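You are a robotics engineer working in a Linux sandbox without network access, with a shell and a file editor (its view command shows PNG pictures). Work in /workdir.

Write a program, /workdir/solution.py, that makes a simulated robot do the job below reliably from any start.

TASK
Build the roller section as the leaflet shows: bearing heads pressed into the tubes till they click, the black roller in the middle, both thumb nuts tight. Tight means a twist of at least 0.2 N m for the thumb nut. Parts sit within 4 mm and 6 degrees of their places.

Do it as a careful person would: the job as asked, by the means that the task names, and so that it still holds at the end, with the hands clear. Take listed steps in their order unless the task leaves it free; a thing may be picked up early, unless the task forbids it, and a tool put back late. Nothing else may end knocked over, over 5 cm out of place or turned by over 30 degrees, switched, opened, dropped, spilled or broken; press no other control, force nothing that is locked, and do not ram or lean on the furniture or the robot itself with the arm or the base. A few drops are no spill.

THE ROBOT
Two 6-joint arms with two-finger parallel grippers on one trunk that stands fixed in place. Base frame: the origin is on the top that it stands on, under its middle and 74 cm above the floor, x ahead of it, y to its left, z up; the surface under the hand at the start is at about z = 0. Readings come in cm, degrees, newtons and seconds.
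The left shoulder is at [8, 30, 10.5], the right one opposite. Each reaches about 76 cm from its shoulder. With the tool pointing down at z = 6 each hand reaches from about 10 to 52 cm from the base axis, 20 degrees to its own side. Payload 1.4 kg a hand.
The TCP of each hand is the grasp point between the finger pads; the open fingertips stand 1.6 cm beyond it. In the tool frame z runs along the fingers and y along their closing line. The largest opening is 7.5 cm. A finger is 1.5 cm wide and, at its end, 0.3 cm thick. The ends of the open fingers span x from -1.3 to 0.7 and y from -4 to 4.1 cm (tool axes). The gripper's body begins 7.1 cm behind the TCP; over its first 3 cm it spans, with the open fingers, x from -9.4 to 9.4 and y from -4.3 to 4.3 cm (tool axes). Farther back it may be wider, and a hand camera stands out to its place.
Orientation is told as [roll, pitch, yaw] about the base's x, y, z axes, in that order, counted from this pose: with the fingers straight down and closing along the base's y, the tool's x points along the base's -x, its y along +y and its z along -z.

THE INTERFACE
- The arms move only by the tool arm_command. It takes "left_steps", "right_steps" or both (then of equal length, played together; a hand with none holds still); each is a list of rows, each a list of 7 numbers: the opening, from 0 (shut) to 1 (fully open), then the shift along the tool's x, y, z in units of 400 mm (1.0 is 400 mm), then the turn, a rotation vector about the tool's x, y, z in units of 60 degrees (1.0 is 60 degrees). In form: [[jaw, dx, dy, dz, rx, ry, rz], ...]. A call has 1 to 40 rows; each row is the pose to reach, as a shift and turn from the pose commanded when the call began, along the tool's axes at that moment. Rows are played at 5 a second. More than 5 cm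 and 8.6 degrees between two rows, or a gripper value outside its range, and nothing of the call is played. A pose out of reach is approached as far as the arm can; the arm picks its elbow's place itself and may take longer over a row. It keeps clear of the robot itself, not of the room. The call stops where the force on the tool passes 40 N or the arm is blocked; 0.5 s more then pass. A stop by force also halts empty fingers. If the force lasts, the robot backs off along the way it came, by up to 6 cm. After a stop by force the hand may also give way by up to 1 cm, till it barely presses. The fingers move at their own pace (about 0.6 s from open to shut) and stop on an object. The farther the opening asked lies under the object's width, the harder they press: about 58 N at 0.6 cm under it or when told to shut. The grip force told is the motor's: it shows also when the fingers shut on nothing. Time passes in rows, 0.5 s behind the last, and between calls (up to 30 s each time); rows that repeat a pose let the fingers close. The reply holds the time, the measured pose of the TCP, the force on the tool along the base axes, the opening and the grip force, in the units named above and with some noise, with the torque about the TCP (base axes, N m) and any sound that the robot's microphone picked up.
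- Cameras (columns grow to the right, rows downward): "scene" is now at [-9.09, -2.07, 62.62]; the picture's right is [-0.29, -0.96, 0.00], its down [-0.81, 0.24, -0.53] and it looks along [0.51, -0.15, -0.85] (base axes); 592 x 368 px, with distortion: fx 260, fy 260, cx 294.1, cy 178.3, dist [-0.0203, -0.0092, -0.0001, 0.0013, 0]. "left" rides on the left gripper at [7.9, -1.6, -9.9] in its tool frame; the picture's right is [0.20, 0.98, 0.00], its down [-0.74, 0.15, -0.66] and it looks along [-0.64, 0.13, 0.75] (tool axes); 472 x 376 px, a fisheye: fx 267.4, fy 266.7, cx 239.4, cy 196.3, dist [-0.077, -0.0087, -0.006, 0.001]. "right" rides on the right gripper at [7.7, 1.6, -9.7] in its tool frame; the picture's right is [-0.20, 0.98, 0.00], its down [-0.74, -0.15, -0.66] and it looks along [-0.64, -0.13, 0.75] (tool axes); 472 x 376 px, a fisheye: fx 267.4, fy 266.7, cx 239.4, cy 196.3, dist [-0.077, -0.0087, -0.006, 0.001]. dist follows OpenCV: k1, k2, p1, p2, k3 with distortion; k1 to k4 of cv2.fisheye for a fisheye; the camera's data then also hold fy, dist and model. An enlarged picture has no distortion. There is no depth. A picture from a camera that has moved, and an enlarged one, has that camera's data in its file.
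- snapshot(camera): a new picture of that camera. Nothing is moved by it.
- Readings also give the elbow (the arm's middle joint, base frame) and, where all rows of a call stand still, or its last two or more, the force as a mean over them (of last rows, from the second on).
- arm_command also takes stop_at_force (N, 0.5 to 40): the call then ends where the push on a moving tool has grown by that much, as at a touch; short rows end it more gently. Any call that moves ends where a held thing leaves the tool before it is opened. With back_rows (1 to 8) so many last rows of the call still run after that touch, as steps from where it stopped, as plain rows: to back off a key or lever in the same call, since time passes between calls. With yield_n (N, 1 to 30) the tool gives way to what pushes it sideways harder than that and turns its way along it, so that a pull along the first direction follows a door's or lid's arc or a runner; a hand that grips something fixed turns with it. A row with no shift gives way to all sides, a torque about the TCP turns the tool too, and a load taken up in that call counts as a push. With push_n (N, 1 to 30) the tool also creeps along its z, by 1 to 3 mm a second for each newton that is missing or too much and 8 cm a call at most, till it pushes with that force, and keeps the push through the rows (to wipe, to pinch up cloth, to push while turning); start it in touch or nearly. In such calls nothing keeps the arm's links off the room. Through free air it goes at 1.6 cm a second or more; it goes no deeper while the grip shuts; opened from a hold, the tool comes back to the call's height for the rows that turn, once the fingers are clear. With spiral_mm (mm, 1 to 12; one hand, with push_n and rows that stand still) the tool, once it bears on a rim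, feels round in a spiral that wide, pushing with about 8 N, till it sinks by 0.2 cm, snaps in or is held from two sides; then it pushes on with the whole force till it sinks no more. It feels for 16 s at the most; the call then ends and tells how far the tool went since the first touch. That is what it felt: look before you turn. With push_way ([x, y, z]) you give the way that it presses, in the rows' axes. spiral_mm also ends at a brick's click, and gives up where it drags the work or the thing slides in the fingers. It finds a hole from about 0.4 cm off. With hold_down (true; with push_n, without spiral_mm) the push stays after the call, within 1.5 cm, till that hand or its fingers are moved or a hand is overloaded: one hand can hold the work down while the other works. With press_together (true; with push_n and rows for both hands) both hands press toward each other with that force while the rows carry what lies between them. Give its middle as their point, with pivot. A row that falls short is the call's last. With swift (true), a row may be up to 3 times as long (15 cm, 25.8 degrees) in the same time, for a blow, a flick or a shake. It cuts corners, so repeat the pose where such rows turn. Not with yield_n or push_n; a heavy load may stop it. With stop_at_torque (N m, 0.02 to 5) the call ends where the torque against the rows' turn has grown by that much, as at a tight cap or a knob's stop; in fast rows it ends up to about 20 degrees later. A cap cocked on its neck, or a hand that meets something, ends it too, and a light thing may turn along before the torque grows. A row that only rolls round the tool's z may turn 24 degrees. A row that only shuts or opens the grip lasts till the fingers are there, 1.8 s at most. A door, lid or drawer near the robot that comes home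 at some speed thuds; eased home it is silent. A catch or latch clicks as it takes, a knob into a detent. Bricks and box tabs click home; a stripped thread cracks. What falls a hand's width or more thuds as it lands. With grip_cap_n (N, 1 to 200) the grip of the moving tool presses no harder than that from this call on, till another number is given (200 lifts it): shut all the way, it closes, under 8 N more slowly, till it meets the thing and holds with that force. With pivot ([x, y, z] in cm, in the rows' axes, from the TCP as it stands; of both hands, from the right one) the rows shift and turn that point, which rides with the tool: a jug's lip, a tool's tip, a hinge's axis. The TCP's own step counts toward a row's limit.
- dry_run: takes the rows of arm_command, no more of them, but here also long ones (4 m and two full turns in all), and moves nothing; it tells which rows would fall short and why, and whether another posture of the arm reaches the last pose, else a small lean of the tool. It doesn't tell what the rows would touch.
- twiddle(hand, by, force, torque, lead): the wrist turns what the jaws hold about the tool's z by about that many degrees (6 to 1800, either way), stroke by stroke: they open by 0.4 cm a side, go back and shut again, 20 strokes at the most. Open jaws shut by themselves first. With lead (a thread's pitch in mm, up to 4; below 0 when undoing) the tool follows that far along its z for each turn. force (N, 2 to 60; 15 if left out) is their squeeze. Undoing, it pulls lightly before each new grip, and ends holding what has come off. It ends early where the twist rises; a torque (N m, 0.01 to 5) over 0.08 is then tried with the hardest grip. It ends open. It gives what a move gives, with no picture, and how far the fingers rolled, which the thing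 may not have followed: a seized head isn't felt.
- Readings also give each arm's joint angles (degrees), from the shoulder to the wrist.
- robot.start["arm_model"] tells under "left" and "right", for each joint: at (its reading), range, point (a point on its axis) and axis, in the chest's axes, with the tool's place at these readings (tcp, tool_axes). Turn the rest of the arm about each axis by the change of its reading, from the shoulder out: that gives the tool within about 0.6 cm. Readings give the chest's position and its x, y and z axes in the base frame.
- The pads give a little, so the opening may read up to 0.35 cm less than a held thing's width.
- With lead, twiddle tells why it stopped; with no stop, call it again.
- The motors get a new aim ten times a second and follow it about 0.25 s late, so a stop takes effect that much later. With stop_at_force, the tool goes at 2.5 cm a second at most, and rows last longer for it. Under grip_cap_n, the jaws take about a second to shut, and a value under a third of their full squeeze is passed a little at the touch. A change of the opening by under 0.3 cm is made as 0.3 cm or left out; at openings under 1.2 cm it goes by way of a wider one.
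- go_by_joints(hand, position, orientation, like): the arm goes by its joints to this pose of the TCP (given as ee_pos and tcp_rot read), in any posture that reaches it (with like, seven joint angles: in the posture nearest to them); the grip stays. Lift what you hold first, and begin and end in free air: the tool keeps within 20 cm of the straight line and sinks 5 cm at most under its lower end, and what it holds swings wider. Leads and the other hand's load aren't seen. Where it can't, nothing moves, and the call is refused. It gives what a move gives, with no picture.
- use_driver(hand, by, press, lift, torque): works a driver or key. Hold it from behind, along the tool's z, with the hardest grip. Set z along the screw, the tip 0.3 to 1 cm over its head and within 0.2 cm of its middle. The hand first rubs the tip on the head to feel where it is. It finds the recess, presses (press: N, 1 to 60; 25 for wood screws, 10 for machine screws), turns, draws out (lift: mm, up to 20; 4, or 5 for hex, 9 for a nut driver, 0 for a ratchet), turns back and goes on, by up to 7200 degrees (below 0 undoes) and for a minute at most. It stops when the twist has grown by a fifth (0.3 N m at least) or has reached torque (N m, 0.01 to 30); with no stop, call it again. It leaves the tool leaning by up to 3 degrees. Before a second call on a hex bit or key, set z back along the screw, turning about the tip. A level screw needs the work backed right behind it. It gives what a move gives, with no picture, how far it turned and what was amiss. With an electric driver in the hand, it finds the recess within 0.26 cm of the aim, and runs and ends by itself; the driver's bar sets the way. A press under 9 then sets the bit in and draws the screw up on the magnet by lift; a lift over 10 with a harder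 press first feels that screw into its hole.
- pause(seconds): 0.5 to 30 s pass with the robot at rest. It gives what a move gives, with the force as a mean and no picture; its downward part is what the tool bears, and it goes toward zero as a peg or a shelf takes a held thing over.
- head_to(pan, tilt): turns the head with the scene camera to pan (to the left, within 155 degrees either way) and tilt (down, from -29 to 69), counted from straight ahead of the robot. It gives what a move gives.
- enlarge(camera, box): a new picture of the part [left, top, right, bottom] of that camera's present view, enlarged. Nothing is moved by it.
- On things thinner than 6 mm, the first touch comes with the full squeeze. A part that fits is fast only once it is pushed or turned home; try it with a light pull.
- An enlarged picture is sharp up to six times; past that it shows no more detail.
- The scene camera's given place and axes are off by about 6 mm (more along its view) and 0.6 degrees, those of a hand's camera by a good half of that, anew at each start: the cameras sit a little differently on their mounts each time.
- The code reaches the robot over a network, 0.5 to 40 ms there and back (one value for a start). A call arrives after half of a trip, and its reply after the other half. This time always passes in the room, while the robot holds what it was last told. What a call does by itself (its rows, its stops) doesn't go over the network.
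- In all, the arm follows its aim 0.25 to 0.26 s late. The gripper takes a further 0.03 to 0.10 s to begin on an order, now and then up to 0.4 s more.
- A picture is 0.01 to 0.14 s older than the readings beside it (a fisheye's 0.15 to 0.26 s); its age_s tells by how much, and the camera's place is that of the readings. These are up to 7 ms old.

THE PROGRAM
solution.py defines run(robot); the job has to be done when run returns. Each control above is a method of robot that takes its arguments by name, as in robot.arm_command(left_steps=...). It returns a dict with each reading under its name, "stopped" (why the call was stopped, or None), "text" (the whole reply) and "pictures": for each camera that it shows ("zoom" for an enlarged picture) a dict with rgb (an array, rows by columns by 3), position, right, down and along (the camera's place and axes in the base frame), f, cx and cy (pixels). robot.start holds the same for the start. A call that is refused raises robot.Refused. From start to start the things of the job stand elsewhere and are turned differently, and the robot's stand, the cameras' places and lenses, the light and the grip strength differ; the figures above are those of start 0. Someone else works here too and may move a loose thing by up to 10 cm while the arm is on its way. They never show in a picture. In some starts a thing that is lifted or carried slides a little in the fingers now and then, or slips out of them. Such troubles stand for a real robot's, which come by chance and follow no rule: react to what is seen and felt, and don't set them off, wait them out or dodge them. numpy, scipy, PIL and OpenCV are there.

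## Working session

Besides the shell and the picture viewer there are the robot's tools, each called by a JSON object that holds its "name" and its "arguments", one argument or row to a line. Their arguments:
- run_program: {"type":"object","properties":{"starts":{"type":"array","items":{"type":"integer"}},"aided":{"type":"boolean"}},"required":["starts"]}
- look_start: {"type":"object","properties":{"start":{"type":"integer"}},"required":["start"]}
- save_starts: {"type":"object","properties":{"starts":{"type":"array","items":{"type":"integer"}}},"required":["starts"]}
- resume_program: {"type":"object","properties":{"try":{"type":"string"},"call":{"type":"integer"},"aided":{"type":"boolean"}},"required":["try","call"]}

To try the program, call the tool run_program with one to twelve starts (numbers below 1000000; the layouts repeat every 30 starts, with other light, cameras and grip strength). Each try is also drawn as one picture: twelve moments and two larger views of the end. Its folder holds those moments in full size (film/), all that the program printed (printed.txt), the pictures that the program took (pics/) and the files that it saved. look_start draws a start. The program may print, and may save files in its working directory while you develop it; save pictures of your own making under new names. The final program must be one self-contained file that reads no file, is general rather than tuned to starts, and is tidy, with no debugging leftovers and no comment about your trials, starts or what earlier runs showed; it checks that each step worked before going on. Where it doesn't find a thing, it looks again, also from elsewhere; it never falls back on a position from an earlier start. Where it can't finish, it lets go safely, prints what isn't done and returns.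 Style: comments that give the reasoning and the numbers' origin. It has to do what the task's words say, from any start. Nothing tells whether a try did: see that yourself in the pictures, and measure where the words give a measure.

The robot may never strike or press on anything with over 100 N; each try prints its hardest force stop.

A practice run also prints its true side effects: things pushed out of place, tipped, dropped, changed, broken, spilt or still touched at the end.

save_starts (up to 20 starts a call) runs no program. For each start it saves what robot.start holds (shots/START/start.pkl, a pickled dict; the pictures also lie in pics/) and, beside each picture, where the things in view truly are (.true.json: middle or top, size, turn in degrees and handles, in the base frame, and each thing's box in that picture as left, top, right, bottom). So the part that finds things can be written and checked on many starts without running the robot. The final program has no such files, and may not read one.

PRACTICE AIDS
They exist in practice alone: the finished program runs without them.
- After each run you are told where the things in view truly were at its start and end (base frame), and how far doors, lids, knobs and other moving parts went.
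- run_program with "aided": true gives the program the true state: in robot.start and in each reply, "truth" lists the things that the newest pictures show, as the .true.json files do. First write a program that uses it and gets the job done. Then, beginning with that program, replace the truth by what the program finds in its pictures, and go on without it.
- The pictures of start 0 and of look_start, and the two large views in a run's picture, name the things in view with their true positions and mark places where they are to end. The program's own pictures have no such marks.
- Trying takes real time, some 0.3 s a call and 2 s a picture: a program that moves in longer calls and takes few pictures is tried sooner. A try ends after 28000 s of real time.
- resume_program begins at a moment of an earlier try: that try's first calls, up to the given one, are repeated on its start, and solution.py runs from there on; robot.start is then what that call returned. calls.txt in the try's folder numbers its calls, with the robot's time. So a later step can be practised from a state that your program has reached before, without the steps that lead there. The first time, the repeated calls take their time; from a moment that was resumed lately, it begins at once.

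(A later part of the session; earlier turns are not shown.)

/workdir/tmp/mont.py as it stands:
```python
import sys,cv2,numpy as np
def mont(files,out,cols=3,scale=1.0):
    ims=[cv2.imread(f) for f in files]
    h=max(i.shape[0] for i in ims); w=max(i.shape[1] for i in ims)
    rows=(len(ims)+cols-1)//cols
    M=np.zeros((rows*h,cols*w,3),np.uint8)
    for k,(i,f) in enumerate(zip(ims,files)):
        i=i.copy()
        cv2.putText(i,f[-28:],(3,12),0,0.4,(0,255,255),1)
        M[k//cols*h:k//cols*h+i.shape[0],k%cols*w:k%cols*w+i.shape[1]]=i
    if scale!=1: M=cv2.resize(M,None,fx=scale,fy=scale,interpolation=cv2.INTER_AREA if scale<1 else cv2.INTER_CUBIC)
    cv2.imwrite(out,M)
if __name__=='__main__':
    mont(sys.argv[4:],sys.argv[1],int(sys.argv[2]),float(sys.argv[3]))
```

{"name": "run_program", "arguments": {
  "starts": [0]
}}

```text
start 0: the program ran to its end; ended at 60 s after 40 calls; force stops 0; side effects: none; picture: runs/006_start0/film.png
truly, at the start (base frame, cm): roller frame middle [39.2, -6.9, 4.4], turned -92.0 degrees; steel roller tube middle [45.9, 14.6, 3.7], turned 2.0 degrees; rubber roller tube middle [29.9, 14.0, 3.7], turned 2.0 degrees; steel roller tube middle [37.9, 14.3, 3.7], turned 2.0 degrees; side guide middle [29.4, -40.9, 2.4], turned 98.0 degrees; side guide middle [37.9, -50.7, 2.1], turned 113.0 degrees; bearing head middle [48.0, -22.8, 3.1], turned -136.0 degrees; bearing head middle [48.1, -34.1, 3.1], turned -168.0 degrees; bearing head middle [39.2, -24.6, 3.1], turned -107.0 degrees; bearing head middle [38.0, -33.5, 3.1], turned 90.0 degrees; bearing head middle [30.0, -25.7, 3.1], turned 90.0 degrees; bearing head middle [30.0, -33.5, 3.1], turned 90.0 degrees; thumb nut middle [28.9, 34.0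, 1.2], turned -170.0 degrees; thumb nut middle [30.1, 24.5, 2.1], turned 92.0 degrees; bearing board middle [37.5, -35.5, 0.6], turned -90.0 degrees; tube board middle [37.3, 19.8, 1.8], turned -88.0 degrees
truly, at the end (base frame, cm): roller frame middle [39.2, -6.9, 4.4], turned -92.0 degrees; steel roller tube middle [45.9, 14.6, 3.7], turned 2.0 degrees; rubber roller tube middle [29.9, 14.0, 3.7], turned 2.0 degrees; steel roller tube middle [37.9, 14.3, 3.7], turned 2.0 degrees; side guide middle [29.4, -40.9, 2.4], turned 98.0 degrees; side guide middle [37.9, -50.7, 2.1], turned 113.0 degrees; bearing head middle [48.0, -22.8, 3.1], turned -136.0 degrees; bearing head middle [48.1, -34.1, 3.1], turned -168.0 degrees; bearing head middle [39.2, -24.6, 3.1], turned -107.0 degrees; bearing head middle [38.0, -33.5, 3.1], turned 90.0 degrees; bearing head middle [30.0, -25.7, 3.1], turned 90.0 degrees; bearing head middle [30.0, -33.5, 3.1], turned 90.0 degrees; thumb nut middle [28.9, 34.0, 1.2], turned -170.0 degrees; thumb nut middle [30.1, 24.5, 2.1], turned 92.0 degrees; tube board middle [37.3, 19.8, 1.8], turned -88.0 degrees; orange wiper middle [35.2, 45.7, 1.9], its own corners [[25.3, 43.6, 2.6], [26.5, 51.3, 0.1], [45.1, 55.6, 0.1], [32.3, 41.2, 1.0]], 28% lying open
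41.4 right p=[18.26, -15.41, 2.28] rot=[34.3, 1.7, 48.8] F=[0.5, -1.1, 6.5] M=[0.12, -0.56, -0.18] w=0.0 gf=43.9 q=[28.2, 9.0, 0.0, 127.2, 58.7, 58.8, -24.3] st=None real=1.0
z-8mm t=42.5 right p=[18.21, -15.24, 2.18] rot=[35.0, 1.0, 48.8] F=[-0.3, -3.8, 12.8] M=[0.32, -1.31, -0.31] w=0.0 gf=43.5 q=[28.1, 9.1, 0.0, 127.6, 58.2, 57.9, -24.7] st=None real=0.7
z-8mm t=43.6 right p=[18.22, -15.12, 2.1] rot=[35.7, 0.4, 48.7] F=[-1.2, -5.3, 17.4] M=[0.43, -1.87, -0.51] w=0.0 gf=43.8 q=[27.8, 9.2, 0.0, 127.9, 57.7, 57.2, -25.2] st=None real=0.7
z-8mm t=44.8 right p=[18.2, -15.09, 2.0] rot=[36.2, 0.0, 48.7] F=[-1.7, -5.6, 22.8] M=[0.52, -2.4, -0.6] w=0.0 gf=43.9 q=[27.6, 9.3, 0.0, 128.2, 57.3, 56.6, -25.6] st=None real=0.7
z-8mm t=45.9 right p=[18.04, -15.08, 1.72] rot=[37.1, -0.1, 48.6] F=[-3.4, -7.9, 28.1] M=[0.67, -2.94, -0.8] w=0.0 gf=44.5 q=[27.2, 9.8, 0.0, 128.7, 56.8, 55.8, -26.2] st=None real=0.7
z-8mm t=47.0 right p=[17.97, -15.09, 1.58] rot=[37.5, -0.3, 48.6] F=[-4.0, -10.1, 30.6] M=[0.73, -3.29, -0.88] w=0.0 gf=44.2 q=[27.0, 10.0, 0.0, 129.1, 56.4, 55.4, -26.6] st=None real=0.9
pause t=49.5 right p=[17.97, -15.07, 1.59] rot=[37.6, -0.4, 48.6] F=[-4.5, -9.0, 31.1] M=[0.72, -3.29, -0.94] w=0.0 gf=44.2 q=[27.0, 10.0, 0.0, 129.1, 56.4, 55.3, -26.6] st=None real=1.3
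up t=50.8 right p=[18.34, -14.85, 6.84] rot=[35.4, 0.5, 49.0] F=[-1.1, -0.4, 0.8] M=[0.04, -0.01, 0.0] w=0.0 gf=44.2 q=[28.5, 4.5, 0.0, 120.9, 69.0, 57.3, -24.6] st=None real=0.8
roll t=51.7 right p=[18.37, -15.02, 3.74] rot=[35.4, 1.0, 48.4] F=[-0.7, 0.9, 0.0] M=[0.03, 0.05, -0.03] w=0.0 gf=43.8 q=[28.0, 7.7, 0.0, 125.2, 61.9, 57.5, -24.4] st=None real=0.5
push t=57.5 right p=[18.59, -14.72, 1.97] rot=[36.2, -0.6, 48.1] F=[-1.6, -2.9, 16.1] M=[0.24, -1.66, -0.26] w=0.0 gf=44.3 q=[27.6, 9.5, 0.0, 127.7, 56.6, 56.2, -24.9] st=None real=3.6
_joint angles: [27.6, 9.5, 0.0, 127.7, 56.6, 56.2, -24.9]
right_elbow: [11.6, -27.09, 36.51]
right joints allow a turn about the tool's z of: [150.0, -90.0]
chest position: [-0.01, 0.01, 10.5]
chest axes: [[1.0, 0.0, 0.0002], [0.0, 1.0, -0.0001], [-0.0002, 0.0001, 1.0]]
head pan, tilt: [-16.7, 57.8]
pause t=59.0 right p=[18.59, -14.72, 1.97] rot=[36.2, -0.6, 48.0] F=[-2.4, -1.9, 16.2] M=[0.27, -1.67, -0.25] w=0.0 gf=44.5 q=[27.6, 9.5, 0.0, 127.7, 56.6, 56.2, -24.9] st=None real=1.2
up t=60.1 right p=[19.02, -14.68, 7.25] rot=[35.1, -0.1, 47.9] F=[-0.5, -1.0, -1.1] M=[0.03, -0.03, -0.01] w=0.0 gf=43.9 q=[27.8, 4.6, 0.0, 119.4, 69.4, 57.3, -24.1] st=None real=0.7
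```

```bash
cd /workdir; d=$(ls -d runs/* | tail -1); ls $d; cut -c1-260 $d/printed.txt
```

```text
calls.txt
film
film.png
log.pkl
pics
printed.txt
solution.py
 t=2.4 right p=[22.06, -12.0, 11.97] rot=[0.4, 1.1, 31.0] F=[0.5, 1.2, 1.1] M=[-0.01, 0.01, 0.03] w=0.0 gf=43.7 q=[45.3, 3.3, 0.0, 102.6, 75.0, 89.4, 14.3] st=None real=1.2
pause t=3.4 right p=[22.03, -11.92, 11.95] rot=[0.3, 0.9, 30.6] F=[1.0, 0.8, 1.0] M=[0.02, 0.03, -0.03] w=0.0 gf=44.1 q=[45.4, 3.3, 0.0, 102.6, 74.9, 89.5, 14.8] st=None real=0.4
pause t=4.4 right p=[22.02, -11.93, 11.95] rot=[0.3, 0.9, 30.6] F=[1.5, 0.8, 1.5] M=[0.0, 0.04, 0.03] w=0.0 gf=44.1 q=[45.4, 3.3, 0.0, 102.6, 74.9, 89.5, 14.8] st=None real=0.4
pause t=5.4 right p=[22.02, -11.93, 11.94] rot=[0.3, 0.9, 30.6] F=[0.3, 0.9, 0.1] M=[0.03, 0.03, 0.02] w=0.0 gf=44.2 q=[45.4, 3.3, 0.0, 102.6, 74.9, 89.5, 14.8] st=None real=0.5
pause t=6.4 right p=[22.01, -11.93, 11.94] rot=[0.3, 1.0, 30.6] F=[1.3, 0.3, 0.4] M=[0.0, 0.05, 0.04] w=0.0 gf=43.9 q=[45.4, 3.3, 0.0, 102.6, 74.9, 89.5, 14.8] st=None real=0.7
pause3 t=9.9 right p=[22.0, -11.95, 11.94] rot=[0.3, 1.0, 30.6] F=[1.6, 1.5, 0.8] M=[0.0, 0.03, 0.07] w=0.0 gf=44.4 q=[45.4, 3.3, 0.0, 102.7, 74.9, 89.5, 14.8] st=None real=1.4
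 t=10.8 right p=[21.65, -14.87, 9.07] rot=[0.0, 1.9, 29.4] F=[1.0, 0.8, 0.3] M=[0.02, 0.03, -0.02] w=0.0 gf=44.1 q=[41.4, -0.3, 0.0, 113.1, 69.0, 89.6, 12.0] st=None real=0.5
hold t=12.3 right p=[21.91, -14.68, 9.08] rot=[0.2, 0.8, 29.7] F=[1.1, 2.0, 0.0] M=[-0.01, 0.02, -0.04] w=0.0 gf=43.5 q=[41.3, -0.5, 0.0, 113.1, 68.1, 89.6, 11.7] st=None real=0.9
hold t=15.0 right p=[21.9, -14.7, 9.07] rot=[0.2, 0.9, 29.7] F=[0.6, 1.3, 1.1] M=[0.0, 0.03, -0.01] w=0.0 gf=43.9 q=[41.3, -0.5, 0.0, 113.2, 68.1, 89.6, 11.7] st=None real=1.1
pause t=16.5 right p=[21.9, -14.71, 9.07] rot=[0.2, 0.9, 29.7] F=[1.5, 0.4, -0.1] M=[-0.02, 0.03, -0.03] w=0.0 gf=44.3 q=[41.3, -0.5, 0.0, 113.2, 68.1, 89.6, 11.6] st=None real=0.6
pitch t=18.2 right p=[19.83, -15.49, 8.39] rot=[0.4, -28.5, 43.4] F=[0.2, 0.5, 0.5] M=[0.0, 0.0, -0.04] w=0.0 gf=44.1 q=[46.7, -34.0, 0.0, 139.6, 45.9, 91.2, 2.9] st=None real=1.0
pause t=19.7 right p=[19.87, -15.44, 8.4] rot=[0.3, -28.7, 43.6] F=[-0.4, 0.6, 1.1] M=[0.01, 0.01, -0.01] w=0.0 gf=44.3 q=[46.8, -34.0, 0.0, 139.6, 45.7, 91.2, 2.8] st=None real=0.7
touch t=20.5 right p=[19.86, -15.44, 8.39] rot=[0.3, -28.7, 43.6] F=[0.8, -0.5, 0.9] M=[-0.07, 0.01, -0.04] w=0.0 gf=43.8 q=[46.8, -34.0, 0.0, 139.6, 45.7, 91.2, 2.8] st=None real=0.4
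z-8mm t=21.2 right p=[19.86, -15.44, 8.39] rot=[0.3, -28.7, 43.6] F=[1.0, -0.5, 0.7] M=[0.0, 0.0, -0.04] w=0.0 gf=44.0 q=[46.8, -34.0, 0.0, 139.6, 45.7, 91.2, 2.8] st=None real=0.4
z-8mm t=21.9 right p=[19.85, -15.44, 8.38] rot=[0.3, -28.6, 43.6] F=[0.9, 0.6, 0.7] M=[-0.02, 0.01, -0.04] w=0.0 gf=44.0 q=[46.8, -34.0, 0.0, 139.6, 45.7, 91.2, 2.8] st=None real=0.4
z-8mm t=22.6 right p=[19.85, -15.44, 8.38] rot=[0.3, -28.6, 43.6] F=[-0.1, -0.6, 0.6] M=[-0.03, 0.0, -0.01] w=0.0 gf=43.9 q=[46.8, -34.0, 0.0, 139.7, 45.7, 91.2, 2.8] st=None real=0.7
z-8mm t=23.3 right p=[19.84, -15.44, 8.37] rot=[0.3, -28.6, 43.6] F=[0.4, -0.8, 0.6] M=[-0.03, 0.03, -0.04] w=0.0 gf=44.2 q=[46.8, -34.0, 0.0, 139.7, 45.7, 91.2, 2.8] st=None real=0.4
z-8mm t=24.0 right p=[19.84, -15.44, 8.37] rot=[0.3, -28.6, 43.6] F=[-0.2, 0.1, 0.8] M=[-0.01, 0.0, -0.06] w=0.0 gf=44.4 q=[46.8, -34.0, 0.0, 139.7, 45.7, 91.2, 2.8] st=None real=0.4
z-8mm t=24.8 right p=[19.84, -15.44, 8.36] rot=[0.3, -28.6, 43.6] F=[0.9, -0.1, 0.9] M=[-0.03, 0.03, -0.01] w=0.0 gf=44.6 q=[46.8, -34.0, 0.0, 139.7, 45.7, 91.2, 2.8] st=None real=0.4
pause t=27.2 right p=[19.82, -15.45, 8.35] rot=[0.3, -28.6, 43.6] F=[1.8, 0.3, 0.6] M=[-0.05, 0.0, -0.07] w=0.0 gf=43.9 q=[46.8, -34.0, 0.0, 139.7, 45.7, 91.2, 2.8] st=None real=1.0
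up t=28.6 right p=[20.04, -15.05, 18.02] rot=[0.4, -30.6, 44.4] F=[-0.2, -1.3, -0.9] M=[0.01, -0.02, 0.0] w=0.0 gf=43.6 q=[47.0, -31.7, 0.0, 117.0, 64.1, 90.9, 2.2] st=None real=0.9
pitch t=29.9 right p=[18.81, -15.57, 9.98] rot=[0.4, -30.7, 45.4] F=[0.7, 1.3, 2.5] M=[-0.29, 0.27, -0.08] w=0.0 gf=44.4 q=[48.9, -38.2, 0.0, 138.2, 49.3, 91.4, 3.0] st=None real=0.6
push t=30.6 right p=[18.9, -15.42, 9.93] rot=[0.5, -31.1, 45.5] F=[0.7, 0.1, 2.9] M=[-0.07, 0.09, -0.04] w=0.0 gf=44.1 q=[49.0, -38.2, 0.0, 138.5, 48.7, 91.4, 3.0] st=None real=0.3
d as far as the arm can: row 1 (row 1: the arm would meet the robot's body; short by 0.0 cm and 0.0 degrees)
right joints allow a turn about the tool's z of: [130.0, 0.0]
chest position: [-0.01, 0.01, 10.5]
chest axes: [[1.0, 0.0, 0.0], [0.0, 1.0, 0.0], [0.0, 0.0, 1.0]]
head pan, tilt: [-16.7, 57.8]
pause t=32.1 right p=[18.9, -15.42, 9.92] rot=[0.5, -31.1, 45.5] F=[1.1, 1.5, 3.8] M=[-0.43, 0.43, -0.04] w=0.0 gf=43.8 q=[49.0, -38.2, 0.0, 138.5, 48.7, 91.4, 3.0] st=None real=0.6
up t=33.2 right p=[19.27, -15.12, 17.51] rot=[0.6, -33.1, 45.7] F=[-0.3, -0.7, -1.4] M=[0.02, 0.02, -0.02] w=0.0 gf=43.6 q=[48.5, -35.6, 0.0, 120.7, 61.9, 91.0, 2.4] st=None real=0.5
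roll t=35.3 right p=[18.04, -15.73, 7.84] rot=[33.9, 1.8, 48.7] F=[-1.9, -0.6, -1.0] M=[-0.01, -0.05, -0.03] w=0.0 gf=44.2 q=[27.9, 2.6, 0.0, 120.2, 72.2, 59.2, -24.3] st=None real=1.3
pause t=36.8 right p=[18.05, -15.7, 7.97] rot=[34.1, 1.8, 48.8] F=[-1.4, -0.7, -0.5] M=[-0.01, -0.02, 0.01] w=0.0 gf=43.8 q=[27.9, 2.7, 0.0, 119.9, 72.6, 59.0, -24.6] st=None real=0.7
touch t=40.3 right p=[18.23, -15.37, 2.36] rot=[34.2, 1.8, 48.9] F=[0.9, 0.4, 2.1] M=[0.04, -0.2, 0.0] w=0.0 gf=44.1 q=[28.4, 8.9, 0.0, 127.1, 58.9, 58.8, -24.2] st=stopped in row 3 (right hand): the force on the tool changed by as much as was asked; the comma
z-8mm t=41.4 right p=[18.26, -15.41, 2.28] rot=[34.3, 1.7, 48.8] F=[0.5, -1.1, 6.5] M=[0.12, -0.56, -0.18] w=0.0 gf=43.9 q=[28.2, 9.0, 0.0, 127.2, 58.7, 58.8, -24.3] st=None real=1.0
z-8mm t=42.5 right p=[18.21, -15.24, 2.18] rot=[35.0, 1.0, 48.8] F=[-0.3, -3.8, 12.8] M=[0.32, -1.31, -0.31] w=0.0 gf=43.5 q=[28.1, 9.1, 0.0, 127.6, 58.2, 57.9, -24.7] st=None real=0.7
z-8mm t=43.6 right p=[18.22, -15.12, 2.1] rot=[35.7, 0.4, 48.7] F=[-1.2, -5.3, 17.4] M=[0.43, -1.87, -0.51] w=0.0 gf=43.8 q=[27.8, 9.2, 0.0, 127.9, 57.7, 57.2, -25.2] st=None real=0.7
z-8mm t=44.8 right p=[18.2, -15.09, 2.0] rot=[36.2, 0.0, 48.7] F=[-1.7, -5.6, 22.8] M=[0.52, -2.4, -0.6] w=0.0 gf=43.9 q=[27.6, 9.3, 0.0, 128.2, 57.3, 56.6, -25.6] st=None real=0.7
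z-8mm t=45.9 right p=[18.04, -15.08, 1.72] rot=[37.1, -0.1, 48.6] F=[-3.4, -7.9, 28.1] M=[0.67, -2.94, -0.8] w=0.0 gf=44.5 q=[27.2, 9.8, 0.0, 128.7, 56.8, 55.8, -26.2] st=None real=0.7
z-8mm t=47.0 right p=[17.97, -15.09, 1.58] rot=[37.5, -0.3, 48.6] F=[-4.0, -10.1, 30.6] M=[0.73, -3.29, -0.88] w=0.0 gf=44.2 q=[27.0, 10.0, 0.0, 129.1, 56.4, 55.4, -26.6] st=None real=0.9
pause t=49.5 right p=[17.97, -15.07, 1.59] rot=[37.6, -0.4, 48.6] F=[-4.5, -9.0, 31.1] M=[0.72, -3.29, -0.94] w=0.0 gf=44.2 q=[27.0, 10.0, 0.0, 129.1, 56.4, 55.3, -26.6] st=None real=1.3
up t=50.8 right p=[18.34, -14.85, 6.84] rot=[35.4, 0.5, 49.0] F=[-1.1, -0.4, 0.8] M=[0.04, -0.01, 0.0] w=0.0 gf=44.2 q=[28.5, 4.5, 0.0, 120.9, 69.0, 57.3, -24.6] st=None real=0.8
roll t=51.7 right p=[18.37, -15.02, 3.74] rot=[35.4, 1.0, 48.4] F=[-0.7, 0.9, 0.0] M=[0.03, 0.05, -0.03] w=0.0 gf=43.8 q=[28.0, 7.7, 0.0, 125.2, 61.9, 57.5, -24.4] st=None real=0.5
push t=57.5 right p=[18.59, -14.72, 1.97] rot=[36.2, -0.6, 48.1] F=[-1.6, -2.9, 16.1] M=[0.24, -1.66, -0.26] w=0.0 gf=44.3 q=[27.6, 9.5, 0.0, 127.7, 56.6, 56.2, -24.9] st=None real=3.6
_joint angles: [27.6, 9.5, 0.0, 127.7, 56.6, 56.2, -24.9]
right_elbow: [11.6, -27.09, 36.51]
right joints allow a turn about the tool's z of: [150.0, -90.0]
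chest position: [-0.01, 0.01, 10.5]
chest axes: [[1.0, 0.0, 0.0002], [0.0, 1.0, -0.0001], [-0.0002, 0.0001, 1.0]]
head pan, tilt: [-16.7, 57.8]
pause t=59.0 right p=[18.59, -14.72, 1.97] rot=[36.2, -0.6, 48.0] F=[-2.4, -1.9, 16.2] M=[0.27, -1.67, -0.25] w=0.0 gf=44.5 q=[27.6, 9.5, 0.0, 127.7, 56.6, 56.2, -24.9] st=None real=1.2
up t=60.1 right p=[19.02, -14.68, 7.25] rot=[35.1, -0.1, 47.9] F=[-0.5, -1.0, -1.1] M=[0.03, -0.03, -0.01] w=0.0 gf=43.9 q=[27.8, 4.6, 0.0, 119.4, 69.4, 57.3, -24.1] st=None real=0.7
```

```bash
cd /workdir; cat > dev/kin.py <<'E'
import numpy as np, pickle
from scipy.spatial.transform import Rotation as Rot
R0=np.diag([-1.,1,-1])
def rpy(r,p,y): return Rot.from_euler('xyz',[r,p,y],degrees=True).as_matrix()@R0
def torpy(R): return Rot.from_matrix(R@R0.T).as_euler('xyz',degrees=True)
def rv(R): return Rot.from_matrix(R).as_rotvec(degrees=True)
def rm(v): return Rot.from_rotvec(np.array(v,float),degrees=True).as_matrix()
np.set_printoptions(precision=2,suppress=True,linewidth=200)
I6=[0,1,3,4,5,6]
class Kin:
    def __init__(s,start,h):
        m=start['arm_model'][h]; c=np.array(start['chest position'])
        s.q0=np.array(m['at'])[I6]; s.rng=np.array(m['range'])[I6]
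        s.pt=np.array(m['point'])[I6]+c; a=np.array(m['axis'])[I6]; s.ax=a/np.linalg.norm(a,axis=1)[:,None]
        s.tcp=np.array(m['tcp'])+c; s.R=Rot.from_matrix(np.array(m['tool_axes']).T).as_matrix()
    def fk(s,q,full=False):
        R=np.eye(3); t=np.zeros(3); P=[];A=[];Rs=[]
        for i in range(6):
            P.append(R@s.pt[i]+t); A.append(R@s.ax[i])
            Ri=rm(s.ax[i]*(q[i]-s.q0[i])); t=t+R@(s.pt[i]-Ri@s.pt[i]); R=R@Ri; Rs.append((R,t))
        p=R@s.tcp+t
        if full: return p,R@s.R,np.array(P),np.array(A),Rs
        return p,R@s.R
    def jac(s,q):
        p,R,P,A,_=s.fk(q,True)
        return np.vstack([np.cross(A,p-P).T,A.T])
    def ik(s,p,R,q):
        q=np.array(q,float)
        for i in range(60):
            p1,R1=s.fk(q); e=np.r_[p-p1,np.radians(rv(R@R1.T))*15]
            if np.linalg.norm(e)<1e-3: break
            J=s.jac(q); J[3:]*=15
            d=np.degrees(np.linalg.solve(J.T@J+0.3*np.eye(6),J.T@e)); d*=min(1,20/np.abs(d).max())
            q=np.clip(q+d,s.rng[:,0],s.rng[:,1])
        return q,np.linalg.norm(e)
E
cat > tmp/a1.py <<'E'
import sys; sys.path.insert(0,'dev')
from kin import *
st=pickle.load(open('shots/0/start.pkl','rb')); K=Kin(st,'right')
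for run,i0,i1 in (('006_start0',27,35),('005_start0',31,40)):
  try: log=pickle.load(open(f'runs/{run}/log.pkl','rb'))
  except: continue
  for i,(n,k,r) in enumerate(log):
    q=np.array(r['right_joint angles'])[I6]; p,R=K.fk(q)
    if i%6==0: print(i,n,p-r['right_ee_pos'],rv(R@rpy(*r['right_tcp_rot']).T))
  print(log[i0][2]['stopped'])
  r=log[i0][2]; pc=np.array(r['right_ee_pos']); Rc=rpy(*r['right_tcp_rot']); 
  q0=np.array(r['right_joint angles'])[I6]; pc,Rc=K.fk(q0)
  for n,k,r in log[i0+1:i1]:
    if n=='arm_command':
        row=np.array(k['right_steps'][-1]); pc=pc+Rc@row[1:4]*40
    q=np.array(r['right_joint angles'])[I6]; qc,_=K.ik(pc,Rc,q)
    J=K.jac(q); J[:3]/=100; tau=J.T@np.r_[r.get('right_mean force',r['right_contact_force']),r['right_moment']]
    print(tau,q-qc,tau/np.radians(q-qc))
E
python3 tmp/a1.py
```

```text
0 arm_command [-0.02  0.01 -0.  ] [ 0.   -0.09 -0.  ]
6 arm_command [-0.04  0.01 -0.01] [ 0.04 -0.04 -0.01]
12 arm_command [0.02 0.04 0.  ] [0.03 0.   0.02]
18 arm_command [ 0.01  0.   -0.03] [0.03 0.   0.02]
24 arm_command [ 0.01 -0.01 -0.02] [-0.09  0.04 -0.09]
30 arm_command [-0.01 -0.03 -0.04] [-0.09 -0.    0.07]
36 arm_command [ 0.02  0.   -0.  ] [-0.05 -0.01 -0.01]
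stopped in row 3 (right hand): the force on the tool changed by as much as was asked; the commanded pose now lies on the row's line, as far along as the tool got
[-0.37 -1.33 -0.89  0.15 -0.03 -0.01] [-0.2  -0.94 -0.82  1.76  0.   -0.1 ] [  106.3     81.07    62.36     4.85 -4117.75     3.49]
[-0.6  -3.09 -2.11  0.26 -0.23 -0.11] [-0.3  -1.94 -1.28  3.22 -0.9  -0.5 ] [115.74  91.22  94.41   4.55  14.5   13.18]
[-0.93 -4.41 -2.87  0.48 -0.33 -0.11] [-0.57 -3.   -1.8   4.68 -1.61 -0.96] [94.01 84.26 91.34  5.91 11.89  6.53]
[-1.01 -5.49 -3.33  0.71 -0.43 -0.18] [-0.71 -4.11 -2.27  6.23 -2.22 -1.3 ] [81.72 76.42 84.22  6.56 11.    8.06]
[-1.4  -6.7  -3.96  0.92 -0.54 -0.23] [-1.03 -4.88 -2.48  7.67 -3.04 -1.81] [77.69 78.55 91.29  6.9  10.15  7.27]
[-1.41 -7.36 -3.94  1.32 -0.64 -0.25] [-1.13 -6.02 -2.72  9.19 -3.47 -2.09] [71.4  70.02 82.9   8.21 10.54  6.77]
[-1.43 -7.28 -3.81  1.35 -0.63 -0.2 ] [-1.13 -6.02 -2.72  9.19 -3.57 -2.09] [72.66 69.29 80.05  8.39 10.17  5.53]
```

```bash
cd /workdir; cat > dev/base1.py <<'E'
import time
class Arm:
    def __init__(s,b,h):
        s.b=b; s.h=h; s.K=Kin(b.r,h); s.jaw=min(1,b.r[h+'_grip_width']/7.5); s.cmd=s.read()
    def read(s): r=s.b.r; return np.array(r[s.h+'_ee_pos']),rpy(*r[s.h+'_tcp_rot'])
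    def q(s): return np.array(s.b.r[s.h+'_joint angles'])[I6]
    def sync(s,p=None,R=None,like=None):
        if p is None: p,R=s.read()
        k={} if like is None else {'like':[float(x) for x in np.insert(like,2,0)]}
        r=s.b.call('go_by_joints',hand=s.h,position=[float(x) for x in p],orientation=[float(x) for x in torpy(R)],**k)
        s.cmd=(np.array(p,float),R); return r
    def rows(s,way,v=3.,w=6.,hold=0):
        out=[]; p0,R0_=s.cmd
        for p,R in way:
            p=np.array(p,float); d=rv(R0_.T@R); n=int(max(1,np.ceil(np.linalg.norm(p-p0)/v),np.ceil(np.linalg.norm(d)/w)))
            out+=[(p0+(p-p0)*i/n,R0_@rm(d*i/n)) for i in range(1,n+1)]; p0,R0_=p,R
        return out+[out[-1]]*hold
    def play(s,poses,**k):
        for i in range(0,len(poses),40):
            pc,Rc=s.cmd; part=poses[i:i+40]
            r=s.b.call('arm_command',**{s.h+'_steps':[[float(x) for x in (s.jaw,*(Rc.T@(p-pc)/40),*(rv(Rc.T@R)/60))] for p,R in part]},**k)
            s.cmd=part[-1]
            if r['stopped'] or 'as far as the arm can' in r['text'] or k:
                if r['stopped'] or 'as far as' in r['text']: print('  !!',r['stopped'],[l for l in r['text'].split('\n') if 'as far as the arm' in l])
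                s.guess(); break
        return r
    def guess(s):
        r=s.b.r; q=s.q(); J=s.K.jac(q); J[:3]/=100
        tau=J.T@np.r_[r.get(s.h+'_mean force',r[s.h+'_contact_force']),r[s.h+'_moment']]
        s.cmd=s.K.fk(q-np.degrees(tau/KP))
    def go(s,p,R=None,jaw=None,v=3.,w=6.,hold=0,**k):
        if jaw is not None: s.jaw=jaw
        return s.play(s.rows([(p,s.cmd[1] if R is None else R)],v,w,hold),**k)
    def rel(s,d,**k): return s.go(s.cmd[0]+np.array(d,float),**k)
    def show(s,tag=''):
        r=s.b.r; h=s.h; qc,_=s.K.ik(*s.cmd,s.q())
        print(f"{tag} t={r['time_s']} {h[0]} p={r[h+'_ee_pos']} rot={r[h+'_tcp_rot']} F={r.get(h+'_mean force',r[h+'_contact_force'])} w={r[h+'_grip_width']} gf={r[h+'_finger_force']} q={s.q()} dq={s.q()-qc}",*[l for l in r['text'].split('\n') if not l.startswith(('left','right','time_s','chest','head pan'))])
KP=np.array([80,80,80,10,10,10.])
class B:
    def __init__(s,robot):
        s.robot=robot; s.r=robot.start; s.log=[('start',{},robot.start)]
        s.L=Arm(s,'left'); s.R=Arm(s,'right')
    def call(s,name,**k):
        r=getattr(s.robot,name)(**k)
        if 'left_ee_pos' in r: s.r=r
        s.log.append((name,k,dict(r,_read={a:b for a,b in s.r.items() if a!='pictures'},_cmd={'left':s.L.cmd,'right':s.R.cmd})))
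        return r
    def save(s): pickle.dump(s.log,open('log.pkl','wb'))
E
cat > dev/e3.py <<'E'
def run(robot):
    b=B(robot); a=b.R
    b.L.sync(np.array([25,35,12.]),rpy(0,0,0)); b.L.show('sync')
    a.sync(np.array([30,-30,12.]),rpy(0,0,0)); a.show('sync')
    a.sync(np.array([30.2,-30,12.]),rpy(0,0,0)); a.show('sync')
    rng=np.random.default_rng(1)
    b.call('head_to',pan=0,tilt=55); b.call('snapshot',camera='scene')
    n=0
    while n<36:
        R=rpy(rng.uniform(-25,25),rng.uniform(-45,10),rng.uniform(-90,90))
        tgt=np.array([rng.uniform(31,42),rng.uniform(-34,-20),3]); 
        p=tgt-R@np.array([-0.5,0,0.8])*rng.uniform(5,20)+R@np.array([-1,0,0.])*rng.uniform(0,6)
        if p[2]<12 or p[0]>42: continue
        q,e=a.K.ik(p,R,a.K.q0)
        if e>0.01 or (q-a.K.rng[:,0]).min()<3 or (a.K.rng[:,1]-q).min()<3 or np.hypot(p[0]-6,p[1]+30)<24: continue
        q1,_=a.K.ik(*a.cmd,a.q())
        m=int(np.abs(q-q1).max()/5)+2
        way=[a.K.fk(q1+(q-q1)*i/m) for i in range(1,m+1)]
        if min(w[0][2] for w in way)<11: continue
        a.play(a.rows(way,4.5,8,hold=2)); a.show(str(n)); n+=1
        b.call('snapshot',camera='right')
    b.save()
E
cat dev/kin.py dev/base1.py dev/e3.py > solution.py
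```

```text
(no output)
```

{"name": "run_program", "arguments": {
  "starts": [0,5,11]
}}

```text
start 0: the program ran to its end; ended at 152 s after 78 calls; force stops 0; side effects: none; picture: runs/007_start0/film.png
truly, at the start (base frame, cm): roller frame middle [39.2, -6.9, 4.4], turned -92.0 degrees; steel roller tube middle [45.9, 14.6, 3.7], turned 2.0 degrees; rubber roller tube middle [29.9, 14.0, 3.7], turned 2.0 degrees; steel roller tube middle [37.9, 14.3, 3.7], turned 2.0 degrees; side guide middle [29.4, -40.9, 2.4], turned 98.0 degrees; side guide middle [37.9, -50.7, 2.1], turned 113.0 degrees; bearing head middle [48.0, -22.8, 3.1], turned -136.0 degrees; bearing head middle [48.1, -34.1, 3.1], turned -168.0 degrees; bearing head middle [39.2, -24.6, 3.1], turned -107.0 degrees; bearing head middle [38.0, -33.5, 3.1], turned 90.0 degrees; bearing head middle [30.0, -25.7, 3.1], turned 90.0 degrees; bearing head middle [30.0, -33.5, 3.1], turned 90.0 degrees; thumb nut middle [28.9, 34.0, 1.2], turned -170.0 degrees; thumb nut middle [30.1, 24.5, 2.1], turned 92.0 degrees; bearing board middle [37.5, -35.5, 0.6], turned -90.0 degrees; tube board middle [37.3, 19.8, 1.8], turned -88.0 degrees
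truly, at the end (base frame, cm): roller frame middle [39.2, -6.9, 4.4], turned -92.0 degrees; steel roller tube middle [45.9, 14.6, 3.7], turned 2.0 degrees; rubber roller tube middle [29.9, 14.0, 3.7], turned 2.0 degrees; steel roller tube middle [37.9, 14.3, 3.7], turned 2.0 degrees; side guide middle [29.4, -40.9, 2.4], turned 98.0 degrees; side guide middle [37.9, -50.7, 2.1], turned 113.0 degrees; bearing head middle [48.0, -22.8, 3.1], turned -136.0 degrees; bearing head middle [48.1, -34.1, 3.1], turned -168.0 degrees; bearing head middle [39.2, -24.6, 3.1], turned -107.0 degrees; bearing head middle [38.0, -33.5, 3.1], turned 90.0 degrees; bearing head middle [30.0, -25.7, 3.1], turned 90.0 degrees; bearing head middle [30.0, -33.5, 3.1], turned 90.0 degrees; thumb nut middle [28.9, 34.0, 1.2], turned -170.0 degrees; thumb nut middle [30.1, 24.5, 2.1], turned 92.0 degrees; bearing board middle [37.5, -35.5, 0.6], turned -90.0 degrees; orange wiper middle [35.2, 45.7, 1.9], its own corners [[25.3, 43.6, 2.6], [26.5, 51.3, 0.1], [45.1, 55.6, 0.1], [32.3, 41.2, 1.0]], 28% lying open
]
22 t=103.9 r p=[29.37, -26.1, 13.36] rot=[-21.5, 4.9, 20.0] F=[-0.47, -0.61, -0.37] w=7.49 gf=0.1 q=[ 23.5   5.8 100.2  80.3 111.1   3.7] dq=[-0.35 -0.7   0.49  0.33 -0.75  0.64]
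23 t=107.8 r p=[32.84, -34.14, 14.82] rot=[3.1, -8.4, 58.3] F=[-0.14, 0.22, -0.91] w=7.49 gf=0.0 q=[ -5.9   3.4  94.8  80.9  81.1 -64.4] dq=[ 0.58  0.93  0.85 -0.49  0.93  0.95]
24 t=114.2 r p=[32.98, -26.48, 12.45] rot=[7.2, -15.7, -59.8] F=[1.62, -0.32, 1.03] w=7.49 gf=0.1 q=[  6.1  -8.1 111.7  63.2 101.2  63.6] dq=[-0.4   0.78 -0.62  0.59 -0.62 -0.99]
25 t=121.0 r p=[35.39, -33.45, 13.1] rot=[-18.1, 4.8, 75.7] F=[0.03, -0.17, 0.54] w=7.49 gf=0.1 q=[  7.4  -6.9 113.1  58.5 100.8 -70.6] dq=[-0.14 -0.82 -0.41  0.41  0.5   0.81]
26 t=123.3 r p=[33.12, -24.13, 12.01] rot=[-2.1, -4.1, 60.7] F=[-1.49, -0.77, -0.84] w=7.49 gf=0.0 q=[ 17.6   3.8 101.2  70.5  88.7 -42.9] dq=[-0.44 -0.78  0.97 -0.5   0.55 -0.93]
27 t=126.3 r p=[37.59, -28.9, 13.09] rot=[-7.8, -8.9, 4.1] F=[-1.94, -0.23, -0.88] w=7.49 gf=0.0 q=[ 6.  11.1 90.5 69.8 98.1  2. ] dq=[ 0.34 -1.17  1.33  0.3  -0.5  -0.56]
28 t=128.2 r p=[34.44, -24.83, 12.52] rot=[-18.1, -13.5, 18.2] F=[1.45, 0.66, 0.76] w=7.49 gf=0.0 q=[ 20.5   0.8 104.6  61.7 108.6   2.3] dq=[-0.23  0.92 -0.82  0.62 -0.81  0.84]
29 t=132.0 r p=[34.35, -24.46, 13.81] rot=[-7.6, -8.8, -51.4] F=[-1.78, -0.02, -1.03] w=7.49 gf=0.0 q=[ 10.   10.6  89.2  82.7 101.3  62.2] dq=[ 0.48 -1.07  1.01 -0.55  0.61 -0.54]
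30 t=135.7 r p=[31.88, -25.72, 12.18] rot=[-10.5, 1.0, 13.2] F=[1.67, 0.37, 0.46] w=7.49 gf=0.1 q=[ 15.6   8.5  97.   76.  100.5   2.5] dq=[-0.42  1.16 -0.66  0.32  0.39  0.85]
31 t=140.9 r p=[35.64, -37.7, 14.95] rot=[-2.2, -2.3, 88.9] F=[0.23, 0.07, -1.04] w=7.49 gf=0.1 q=[ -7.8   4.4  94.1  79.6  87.4 -96.5] dq=[ 0.38  1.06  0.61 -0.23  0.5   0.85]
32 t=142.7 r p=[35.64, -38.39, 13.48] rot=[-7.7, -13.8, 84.6] F=[1.89, 0.06, 0.56] w=7.49 gf=0.0 q=[-15.9   1.5 100.   73.3  75.1 -98.9] dq=[ 0.34  1.29 -0.74  0.47  0.61  0.52]
33 t=144.2 r p=[31.84, -41.38, 13.21] rot=[-1.7, -14.6, 81.3] F=[-1.09, 0.45, 0.26] w=7.49 gf=0.1 q=[ -23.9    1.8   99.9   80.5   75.4 -105.3] dq=[ 0.64 -0.71 -0.46 -0.24  0.45  0.98]
34 t=150.3 r p=[29.78, -24.38, 13.14] rot=[13.1, -4.9, -14.3] F=[1.5, -0.6, 0.44] w=7.49 gf=0.2 q=[  2.8  -5.6 108.9  68.1  78.9  17.3] dq=[-0.4   0.92 -0.63  0.37 -0.68 -1.06]
35 t=152.3 r p=[35.52, -31.83, 12.35] rot=[19.0, -16.5, -30.1] F=[1.27, 0.01, 0.93] w=7.49 gf=0.0 q=[-13.6  -5.5 112.   52.3  76.3  16.3] dq=[ 0.18  0.72 -1.28  0.86  0.83  0.14]

start 5: the program ran to its end; ended at 154 s after 78 calls; force stops 0; side effects: none; picture: runs/007_start5/film.png
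truly, at the start (base frame, cm): roller frame middle [38.2, -6.0, 4.4], turned -84.0 degrees; steel roller tube middle [45.8, 14.6, 3.7], turned 2.0 degrees; rubber roller tube middle [29.8, 14.1, 3.7], turned 2.0 degrees; steel roller tube middle [37.8, 14.4, 3.7], turned 2.0 degrees; side guide middle [37.8, -41.2, 2.4], turned -89.0 degrees; side guide middle [37.9, -46.7, 2.4], turned -89.0 degrees; bearing head middle [48.7, -23.9, 3.1], turned -98.0 degrees; bearing head middle [44.5, -35.1, 3.1], turned 179.0 degrees; bearing head middle [35.0, -25.5, 3.1], turned 8.0 degrees; bearing head middle [37.8, -34.0, 3.1], turned 91.0 degrees; bearing head middle [25.8, -23.0, 3.1], turned -138.0 degrees; bearing head middle [29.8, -34.1, 3.1], turned 91.0 degrees; thumb nut middle [29.4, 34.2, 1.1], turned -75.0 degrees; thumb nut middle [30.2, 24.7, 2.1], turned 92.0 degrees; bearing board middle [37.3, -36.0, 0.6], turned -89.0 degrees; tube board middle [37.3, 19.9, 1.8], turned -88.0 degrees
truly, at the end (base frame, cm): roller frame middle [38.2, -6.0, 4.4], turned -84.0 degrees; steel roller tube middle [45.8, 14.6, 3.7], turned 2.0 degrees; rubber roller tube middle [29.8, 14.1, 3.7], turned 2.0 degrees; steel roller tube middle [37.8, 14.4, 3.7], turned 2.0 degrees; side guide middle [37.8, -41.2, 2.4], turned -89.0 degrees; side guide middle [37.9, -46.7, 2.4], turned -89.0 degrees; bearing head middle [48.7, -23.9, 3.1], turned -98.0 degrees; bearing head middle [44.5, -35.1, 3.1], turned 179.0 degrees; bearing head middle [35.0, -25.5, 3.1], turned 8.0 degrees; bearing head middle [37.8, -34.0, 3.1], turned 91.0 degrees; bearing head middle [25.8, -23.0, 3.1], turned -138.0 degrees; bearing head middle [29.8, -34.1, 3.1], turned 91.0 degrees; thumb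 nut middle [29.4, 34.2, 1.1], turned -75.0 degrees; thumb nut middle [30.2, 24.7, 2.1], turned 92.0 degrees; bearing board middle [37.3, -36.0, 0.6], turned -89.0 degrees; orange wiper middle [35.2, 45.7, 1.9], its own corners [[25.3, 43.6, 2.6], [26.5, 51.3, 0.1], [45.1, 55.6, 0.1], [32.3, 41.2, 1.0]], 28% lying open
.49  0.55  0.29]
22 t=105.1 r p=[29.48, -26.04, 13.18] rot=[-21.5, 4.8, 20.1] F=[-1.71, -0.91, -0.85] w=7.5 gf=0.1 q=[ 23.5   6.  100.4  79.8 111.1   3.6] dq=[-0.39 -0.48  0.68 -0.19 -0.75  0.5 ]
23 t=109.1 r p=[32.86, -34.08, 14.75] rot=[3.3, -8.6, 58.5] F=[-0.14, 0.67, -1.19] w=7.5 gf=0.0 q=[ -6.    3.5  94.9  80.9  80.8 -64.7] dq=[ 0.44  1.06  0.92 -0.47  0.63  0.62]
24 t=115.6 r p=[32.99, -26.45, 12.47] rot=[7.3, -15.5, -60.2] F=[1.75, -0.09, 0.92] w=7.5 gf=0.1 q=[  6.   -8.1 111.5  63.4 101.   63.9] dq=[-0.56  0.82 -0.87  0.77 -0.83 -0.75]
25 t=122.4 r p=[35.41, -33.47, 13.2] rot=[-17.8, 4.8, 76.1] F=[0.21, -0.01, 0.71] w=7.5 gf=0.0 q=[  7.3  -6.7 112.7  58.9 100.7 -71. ] dq=[-0.28 -0.62 -0.81  0.8   0.39  0.37]
26 t=124.8 r p=[33.11, -23.89, 11.98] rot=[-2.1, -4.3, 60.4] F=[-1.54, -0.62, -0.77] w=7.5 gf=0.0 q=[ 18.    3.8 101.2  70.3  88.7 -42.2] dq=[-0.08 -0.78  0.96 -0.7   0.54 -0.27]
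27 t=127.8 r p=[37.7, -28.8, 13.08] rot=[-7.7, -8.7, 4.0] F=[-1.56, 0.11, -0.69] w=7.5 gf=0.2 q=[ 6.1 11.5 90.  70.1 98.   2.1] dq=[ 0.42 -0.73  0.78  0.6  -0.61 -0.49]
28 t=129.8 r p=[34.46, -25.05, 12.59] rot=[-18.4, -13.3, 18.8] F=[1.31, 0.44, 0.85] w=7.5 gf=0.0 q=[ 20.3   0.7 104.7  61.8 108.7   1.5] dq=[-0.47  0.83 -0.73  0.7  -0.72 -0.  ]
29 t=133.6 r p=[34.37, -24.4, 13.72] rot=[-7.9, -8.4, -51.5] F=[-1.74, -0.35, -1.21] w=7.5 gf=0.0 q=[  9.9  11.1  89.   82.9 101.1  62.3] dq=[ 0.33 -0.53  0.75 -0.35  0.41 -0.49]
30 t=137.4 r p=[31.76, -25.67, 12.24] rot=[-10.6, 1.2, 13.5] F=[1.83, 0.07, 1.2] w=7.5 gf=0.1 q=[ 15.9   8.4  97.1  76.2 100.6   2.3] dq=[-0.15  1.09 -0.59  0.51  0.49  0.61]
31 t=142.6 r p=[35.67, -37.71, 14.98] rot=[-2.7, -2.3, 89.1] F=[-0.01, 0.16, -0.57] w=7.5 gf=0.0 q=[ -7.8   3.9  94.6  79.   87.4 -96.8] dq=[ 0.34  0.57  1.09 -0.83  0.5   0.52]
32 t=144.4 r p=[35.56, -38.38, 13.6] rot=[-7.7, -13.6, 84.7] F=[1.81, -0.25, 0.8] w=7.5 gf=0.1 q=[-15.8   1.3  99.9  73.6  75.3 -99. ] dq=[ 0.4   1.11 -0.86  0.78  0.8   0.38]
33 t=146.0 r p=[31.96, -41.37, 13.31] rot=[-2.3, -14.9, 81.6] F=[0.08, 0.52, 0.63] w=7.5 gf=0.1 q=[ -24.     1.6   99.9   80.3   75.1 -105.6] dq=[ 0.51 -0.89 -0.5  -0.43  0.16  0.65]
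34 t=152.2 r p=[29.74, -24.36, 13.31] rot=[12.8, -4.9, -14.5] F=[1.52, -0.54, 0.89] w=7.5 gf=0.0 q=[  3.   -5.6 108.5  68.5  79.3  17.8] dq=[-0.24  0.96 -1.07  0.77 -0.29 -0.61]
35 t=154.2 r p=[35.31, -31.76, 12.23] rot=[19.1, -16.1, -30.2] F=[1.3, -0.44, 0.62] w=7.5 gf=0.1 q=[-13.6  -5.6 112.3  52.5  76.2  16.5] dq=[ 0.16  0.67 -1.04  1.07  0.72  0.32]

start 11: the program ran to its end; ended at 152 s after 78 calls; force stops 0; side effects: none; picture: runs/007_start11/film.png
truly, at the start (base frame, cm): roller frame middle [34.4, -5.6, 4.4], turned -88.0 degrees; steel roller tube middle [46.2, 16.0, 3.7], turned 3.0 degrees; rubber roller tube middle [30.2, 15.2, 3.7], turned 3.0 degrees; steel roller tube middle [38.2, 15.6, 3.7], turned 3.0 degrees; side guide middle [35.6, -40.3, 2.4], turned -100.0 degrees; side guide middle [42.4, -48.7, 2.4], turned -121.0 degrees; bearing head middle [47.8, -24.4, 3.1], turned -144.0 degrees; bearing head middle [44.7, -34.6, 3.1], turned 80.0 degrees; bearing head middle [38.2, -25.5, 3.1], turned 80.0 degrees; bearing head middle [36.9, -33.2, 3.1], turned 80.0 degrees; bearing head middle [30.4, -24.1, 3.1], turned 80.0 degrees; bearing head middle [29.0, -31.8, 3.1], turned 80.0 degrees; thumb nut middle [36.3, 32.6, 2.1], turned -11.0 degrees; thumb nut middle [30.4, 25.7, 2.1], turned 93.0 degrees; bearing board middle [36.0, -35.0, 0.6], turned -100.0 degrees; tube board middle [37.6, 21.1, 1.8], turned -87.0 degrees
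truly, at the end (base frame, cm): roller frame middle [34.4, -5.6, 4.4], turned -88.0 degrees; steel roller tube middle [46.2, 16.0, 3.7], turned 3.0 degrees; rubber roller tube middle [30.2, 15.2, 3.7], turned 3.0 degrees; steel roller tube middle [38.2, 15.6, 3.7], turned 3.0 degrees; side guide middle [35.6, -40.3, 2.4], turned -100.0 degrees; side guide middle [42.4, -48.7, 2.4], turned -121.0 degrees; bearing head middle [47.8, -24.4, 3.1], turned -144.0 degrees; bearing head middle [44.7, -34.6, 3.1], turned 80.0 degrees; bearing head middle [38.2, -25.5, 3.1], turned 80.0 degrees; bearing head middle [36.9, -33.2, 3.1], turned 80.0 degrees; bearing head middle [30.4, -24.1, 3.1], turned 80.0 degrees; bearing head middle [29.0, -31.8, 3.1], turned 80.0 degrees; thumb nut middle [36.3, 32.6, 2.1], turned -11.0 degrees; thumb nut middle [30.4, 25.7, 2.1], turned 93.0 degrees; bearing board middle [36.0, -35.0, 0.6], turned -100.0 degrees; orange wiper middle [35.2, 45.7, 1.9], its own corners [[25.3, 43.6, 2.6], [26.5, 51.3, 0.1], [45.1, 55.6, 0.1], [32.3, 41.2, 1.0]], 28% lying open
.58  0.74  0.62]
22 t=103.5 r p=[29.34, -26.09, 13.35] rot=[-21.2, 4.9, 20.0] F=[-1.3, -0.87, -0.43] w=7.5 gf=0.0 q=[ 23.4   5.7 100.3  80.2 110.9   3.6] dq=[-0.46 -0.79  0.57  0.24 -0.96  0.54]
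23 t=107.4 r p=[32.88, -34.3, 14.92] rot=[3.1, -8.6, 58.2] F=[-0.02, 0.1, -0.78] w=7.5 gf=0.0 q=[ -6.4   3.5  94.5  81.2  80.9 -64.7] dq=[ 0.07  1.03  0.54 -0.18  0.72  0.64]
24 t=113.8 r p=[32.9, -26.35, 12.48] rot=[7.1, -15.6, -60.2] F=[1.08, -0.39, 0.7] w=7.5 gf=0.1 q=[  6.5  -8.  111.5  63.6 101.3  64.4] dq=[-0.01  0.89 -0.86  1.   -0.52 -0.2 ]
25 t=120.5 r p=[35.25, -33.61, 13.02] rot=[-17.5, 5.0, 75.7] F=[-0.05, -0.7, 0.63] w=7.5 gf=0.0 q=[  7.1  -6.6 112.9  59.  100.8 -70.8] dq=[-0.45 -0.53 -0.61  0.93  0.49  0.6 ]
26 t=122.8 r p=[33.13, -24.12, 11.97] rot=[-2.2, -4.0, 60.2] F=[-1.73, -0.82, -0.83] w=7.5 gf=0.1 q=[ 17.7   3.9 101.3  70.4  89.  -42.4] dq=[-0.35 -0.68  1.06 -0.59  0.84 -0.44]
27 t=125.8 r p=[37.75, -28.82, 13.17] rot=[-7.6, -8.9, 4.1] F=[-1.93, -0.2, -0.73] w=7.5 gf=0.0 q=[ 6.  11.5 89.8 70.  97.9  1.8] dq=[ 0.34 -0.76  0.6   0.51 -0.71 -0.76]
28 t=127.7 r p=[34.44, -25.0, 12.43] rot=[-18.2, -13.6, 18.3] F=[1.36, 0.69, 0.52] w=7.5 gf=0.1 q=[ 20.2   0.7 105.1  61.3 108.6   2. ] dq=[-0.53  0.82 -0.34  0.23 -0.82  0.53]
29 t=131.4 r p=[34.35, -24.53, 13.76] rot=[-7.7, -8.8, -51.3] F=[-1.83, -0.31, -0.73] w=7.5 gf=0.0 q=[  9.9  10.7  89.3  82.6 101.4  62. ] dq=[ 0.37 -0.95  1.07 -0.63  0.7  -0.75]
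30 t=135.2 r p=[31.82, -25.77, 12.32] rot=[-10.7, 1.1, 13.2] F=[1.8, 0.31, 0.7] w=7.5 gf=0.0 q=[ 15.6   8.3  96.9  76.3 100.6   2.5] dq=[-0.42  0.97 -0.78  0.63  0.49  0.85]
31 t=140.4 r p=[35.76, -37.77, 14.94] rot=[-2.2, -2.0, 89.2] F=[0.15, 0.36, -1.19] w=7.5 gf=0.0 q=[ -7.8   4.5  94.1  79.5  87.7 -96.8] dq=[ 0.37  1.16  0.6  -0.32  0.8   0.54]
32 t=142.1 r p=[35.44, -38.53, 13.8] rot=[-7.7, -13.5, 84.7] F=[1.81, -0.68, 0.86] w=7.5 gf=0.1 q=[-16.2   1.2  99.6  74.1  75.3 -99.3] dq=[ 0.02  0.99 -1.14  1.28  0.8   0.11]
33 t=143.6 r p=[31.72, -41.52, 13.19] rot=[-1.6, -14.8, 81.4] F=[-0.79, 0.35, -0.04] w=7.5 gf=0.0 q=[ -24.3    1.9   99.8   80.8   75.3 -105.9] dq=[ 0.23 -0.61 -0.57  0.07  0.35  0.37]
34 t=149.8 r p=[29.72, -24.37, 13.21] rot=[13.1, -4.9, -14.6] F=[1.57, -0.39, 0.65] w=7.5 gf=0.1 q=[  2.8  -5.7 108.8  68.2  78.9  17.6] dq=[-0.41  0.83 -0.75  0.48 -0.69 -0.77]
35 t=151.7 r p=[35.39, -31.72, 12.36] rot=[19.1, -16.2, -30.4] F=[0.86, -0.11, 0.73] w=7.5 gf=0.1 q=[-13.4  -5.7 112.1  52.6  76.4  16.8] dq=[ 0.38  0.53 -1.2   1.17  0.92  0.64]
```

```bash
cd /workdir; head -3 runs/007_start0/printed.txt | cut -c1-250; python3 tmp/mont.py tmp/m.png 4 1 $(ls runs/007_start0/pics/*right.png | sed -n 2,13p)
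```

```text
sync t=1.1 l p=[25.06, 34.87, 12.3] rot=[-0.3, 0.1, 1.2] F=[-0.2, 0.3, 0.5] w=7.49 gf=0.1 q=[-12.1  -7.  111.6  75.5  89.7 -10.9] dq=[-0.08  0.14 -0.81  0.78 -0.3   1.12]
sync t=2.2 r p=[29.58, -29.69, 12.25] rot=[0.5, 1.5, -0.3] F=[1.5, 0.6, -0.9] w=7.49 gf=0.0 q=[  0.3   3.1 102.3  76.1  89.5   0.6] dq=[ 0.31  0.5  -0.78  1.78 -0.5   0.61]
sync t=2.9 r p=[30.17, -29.69, 12.07] rot=[0.5, 0.2, -0.3] F=[0.6, 0.1, 1.5] w=7.49 gf=0.1 q=[  0.3   3.1 102.5  74.6  89.5   0.6] dq=[ 0.31  0.07 -0.13  0.26 -0.5   0.61]
```

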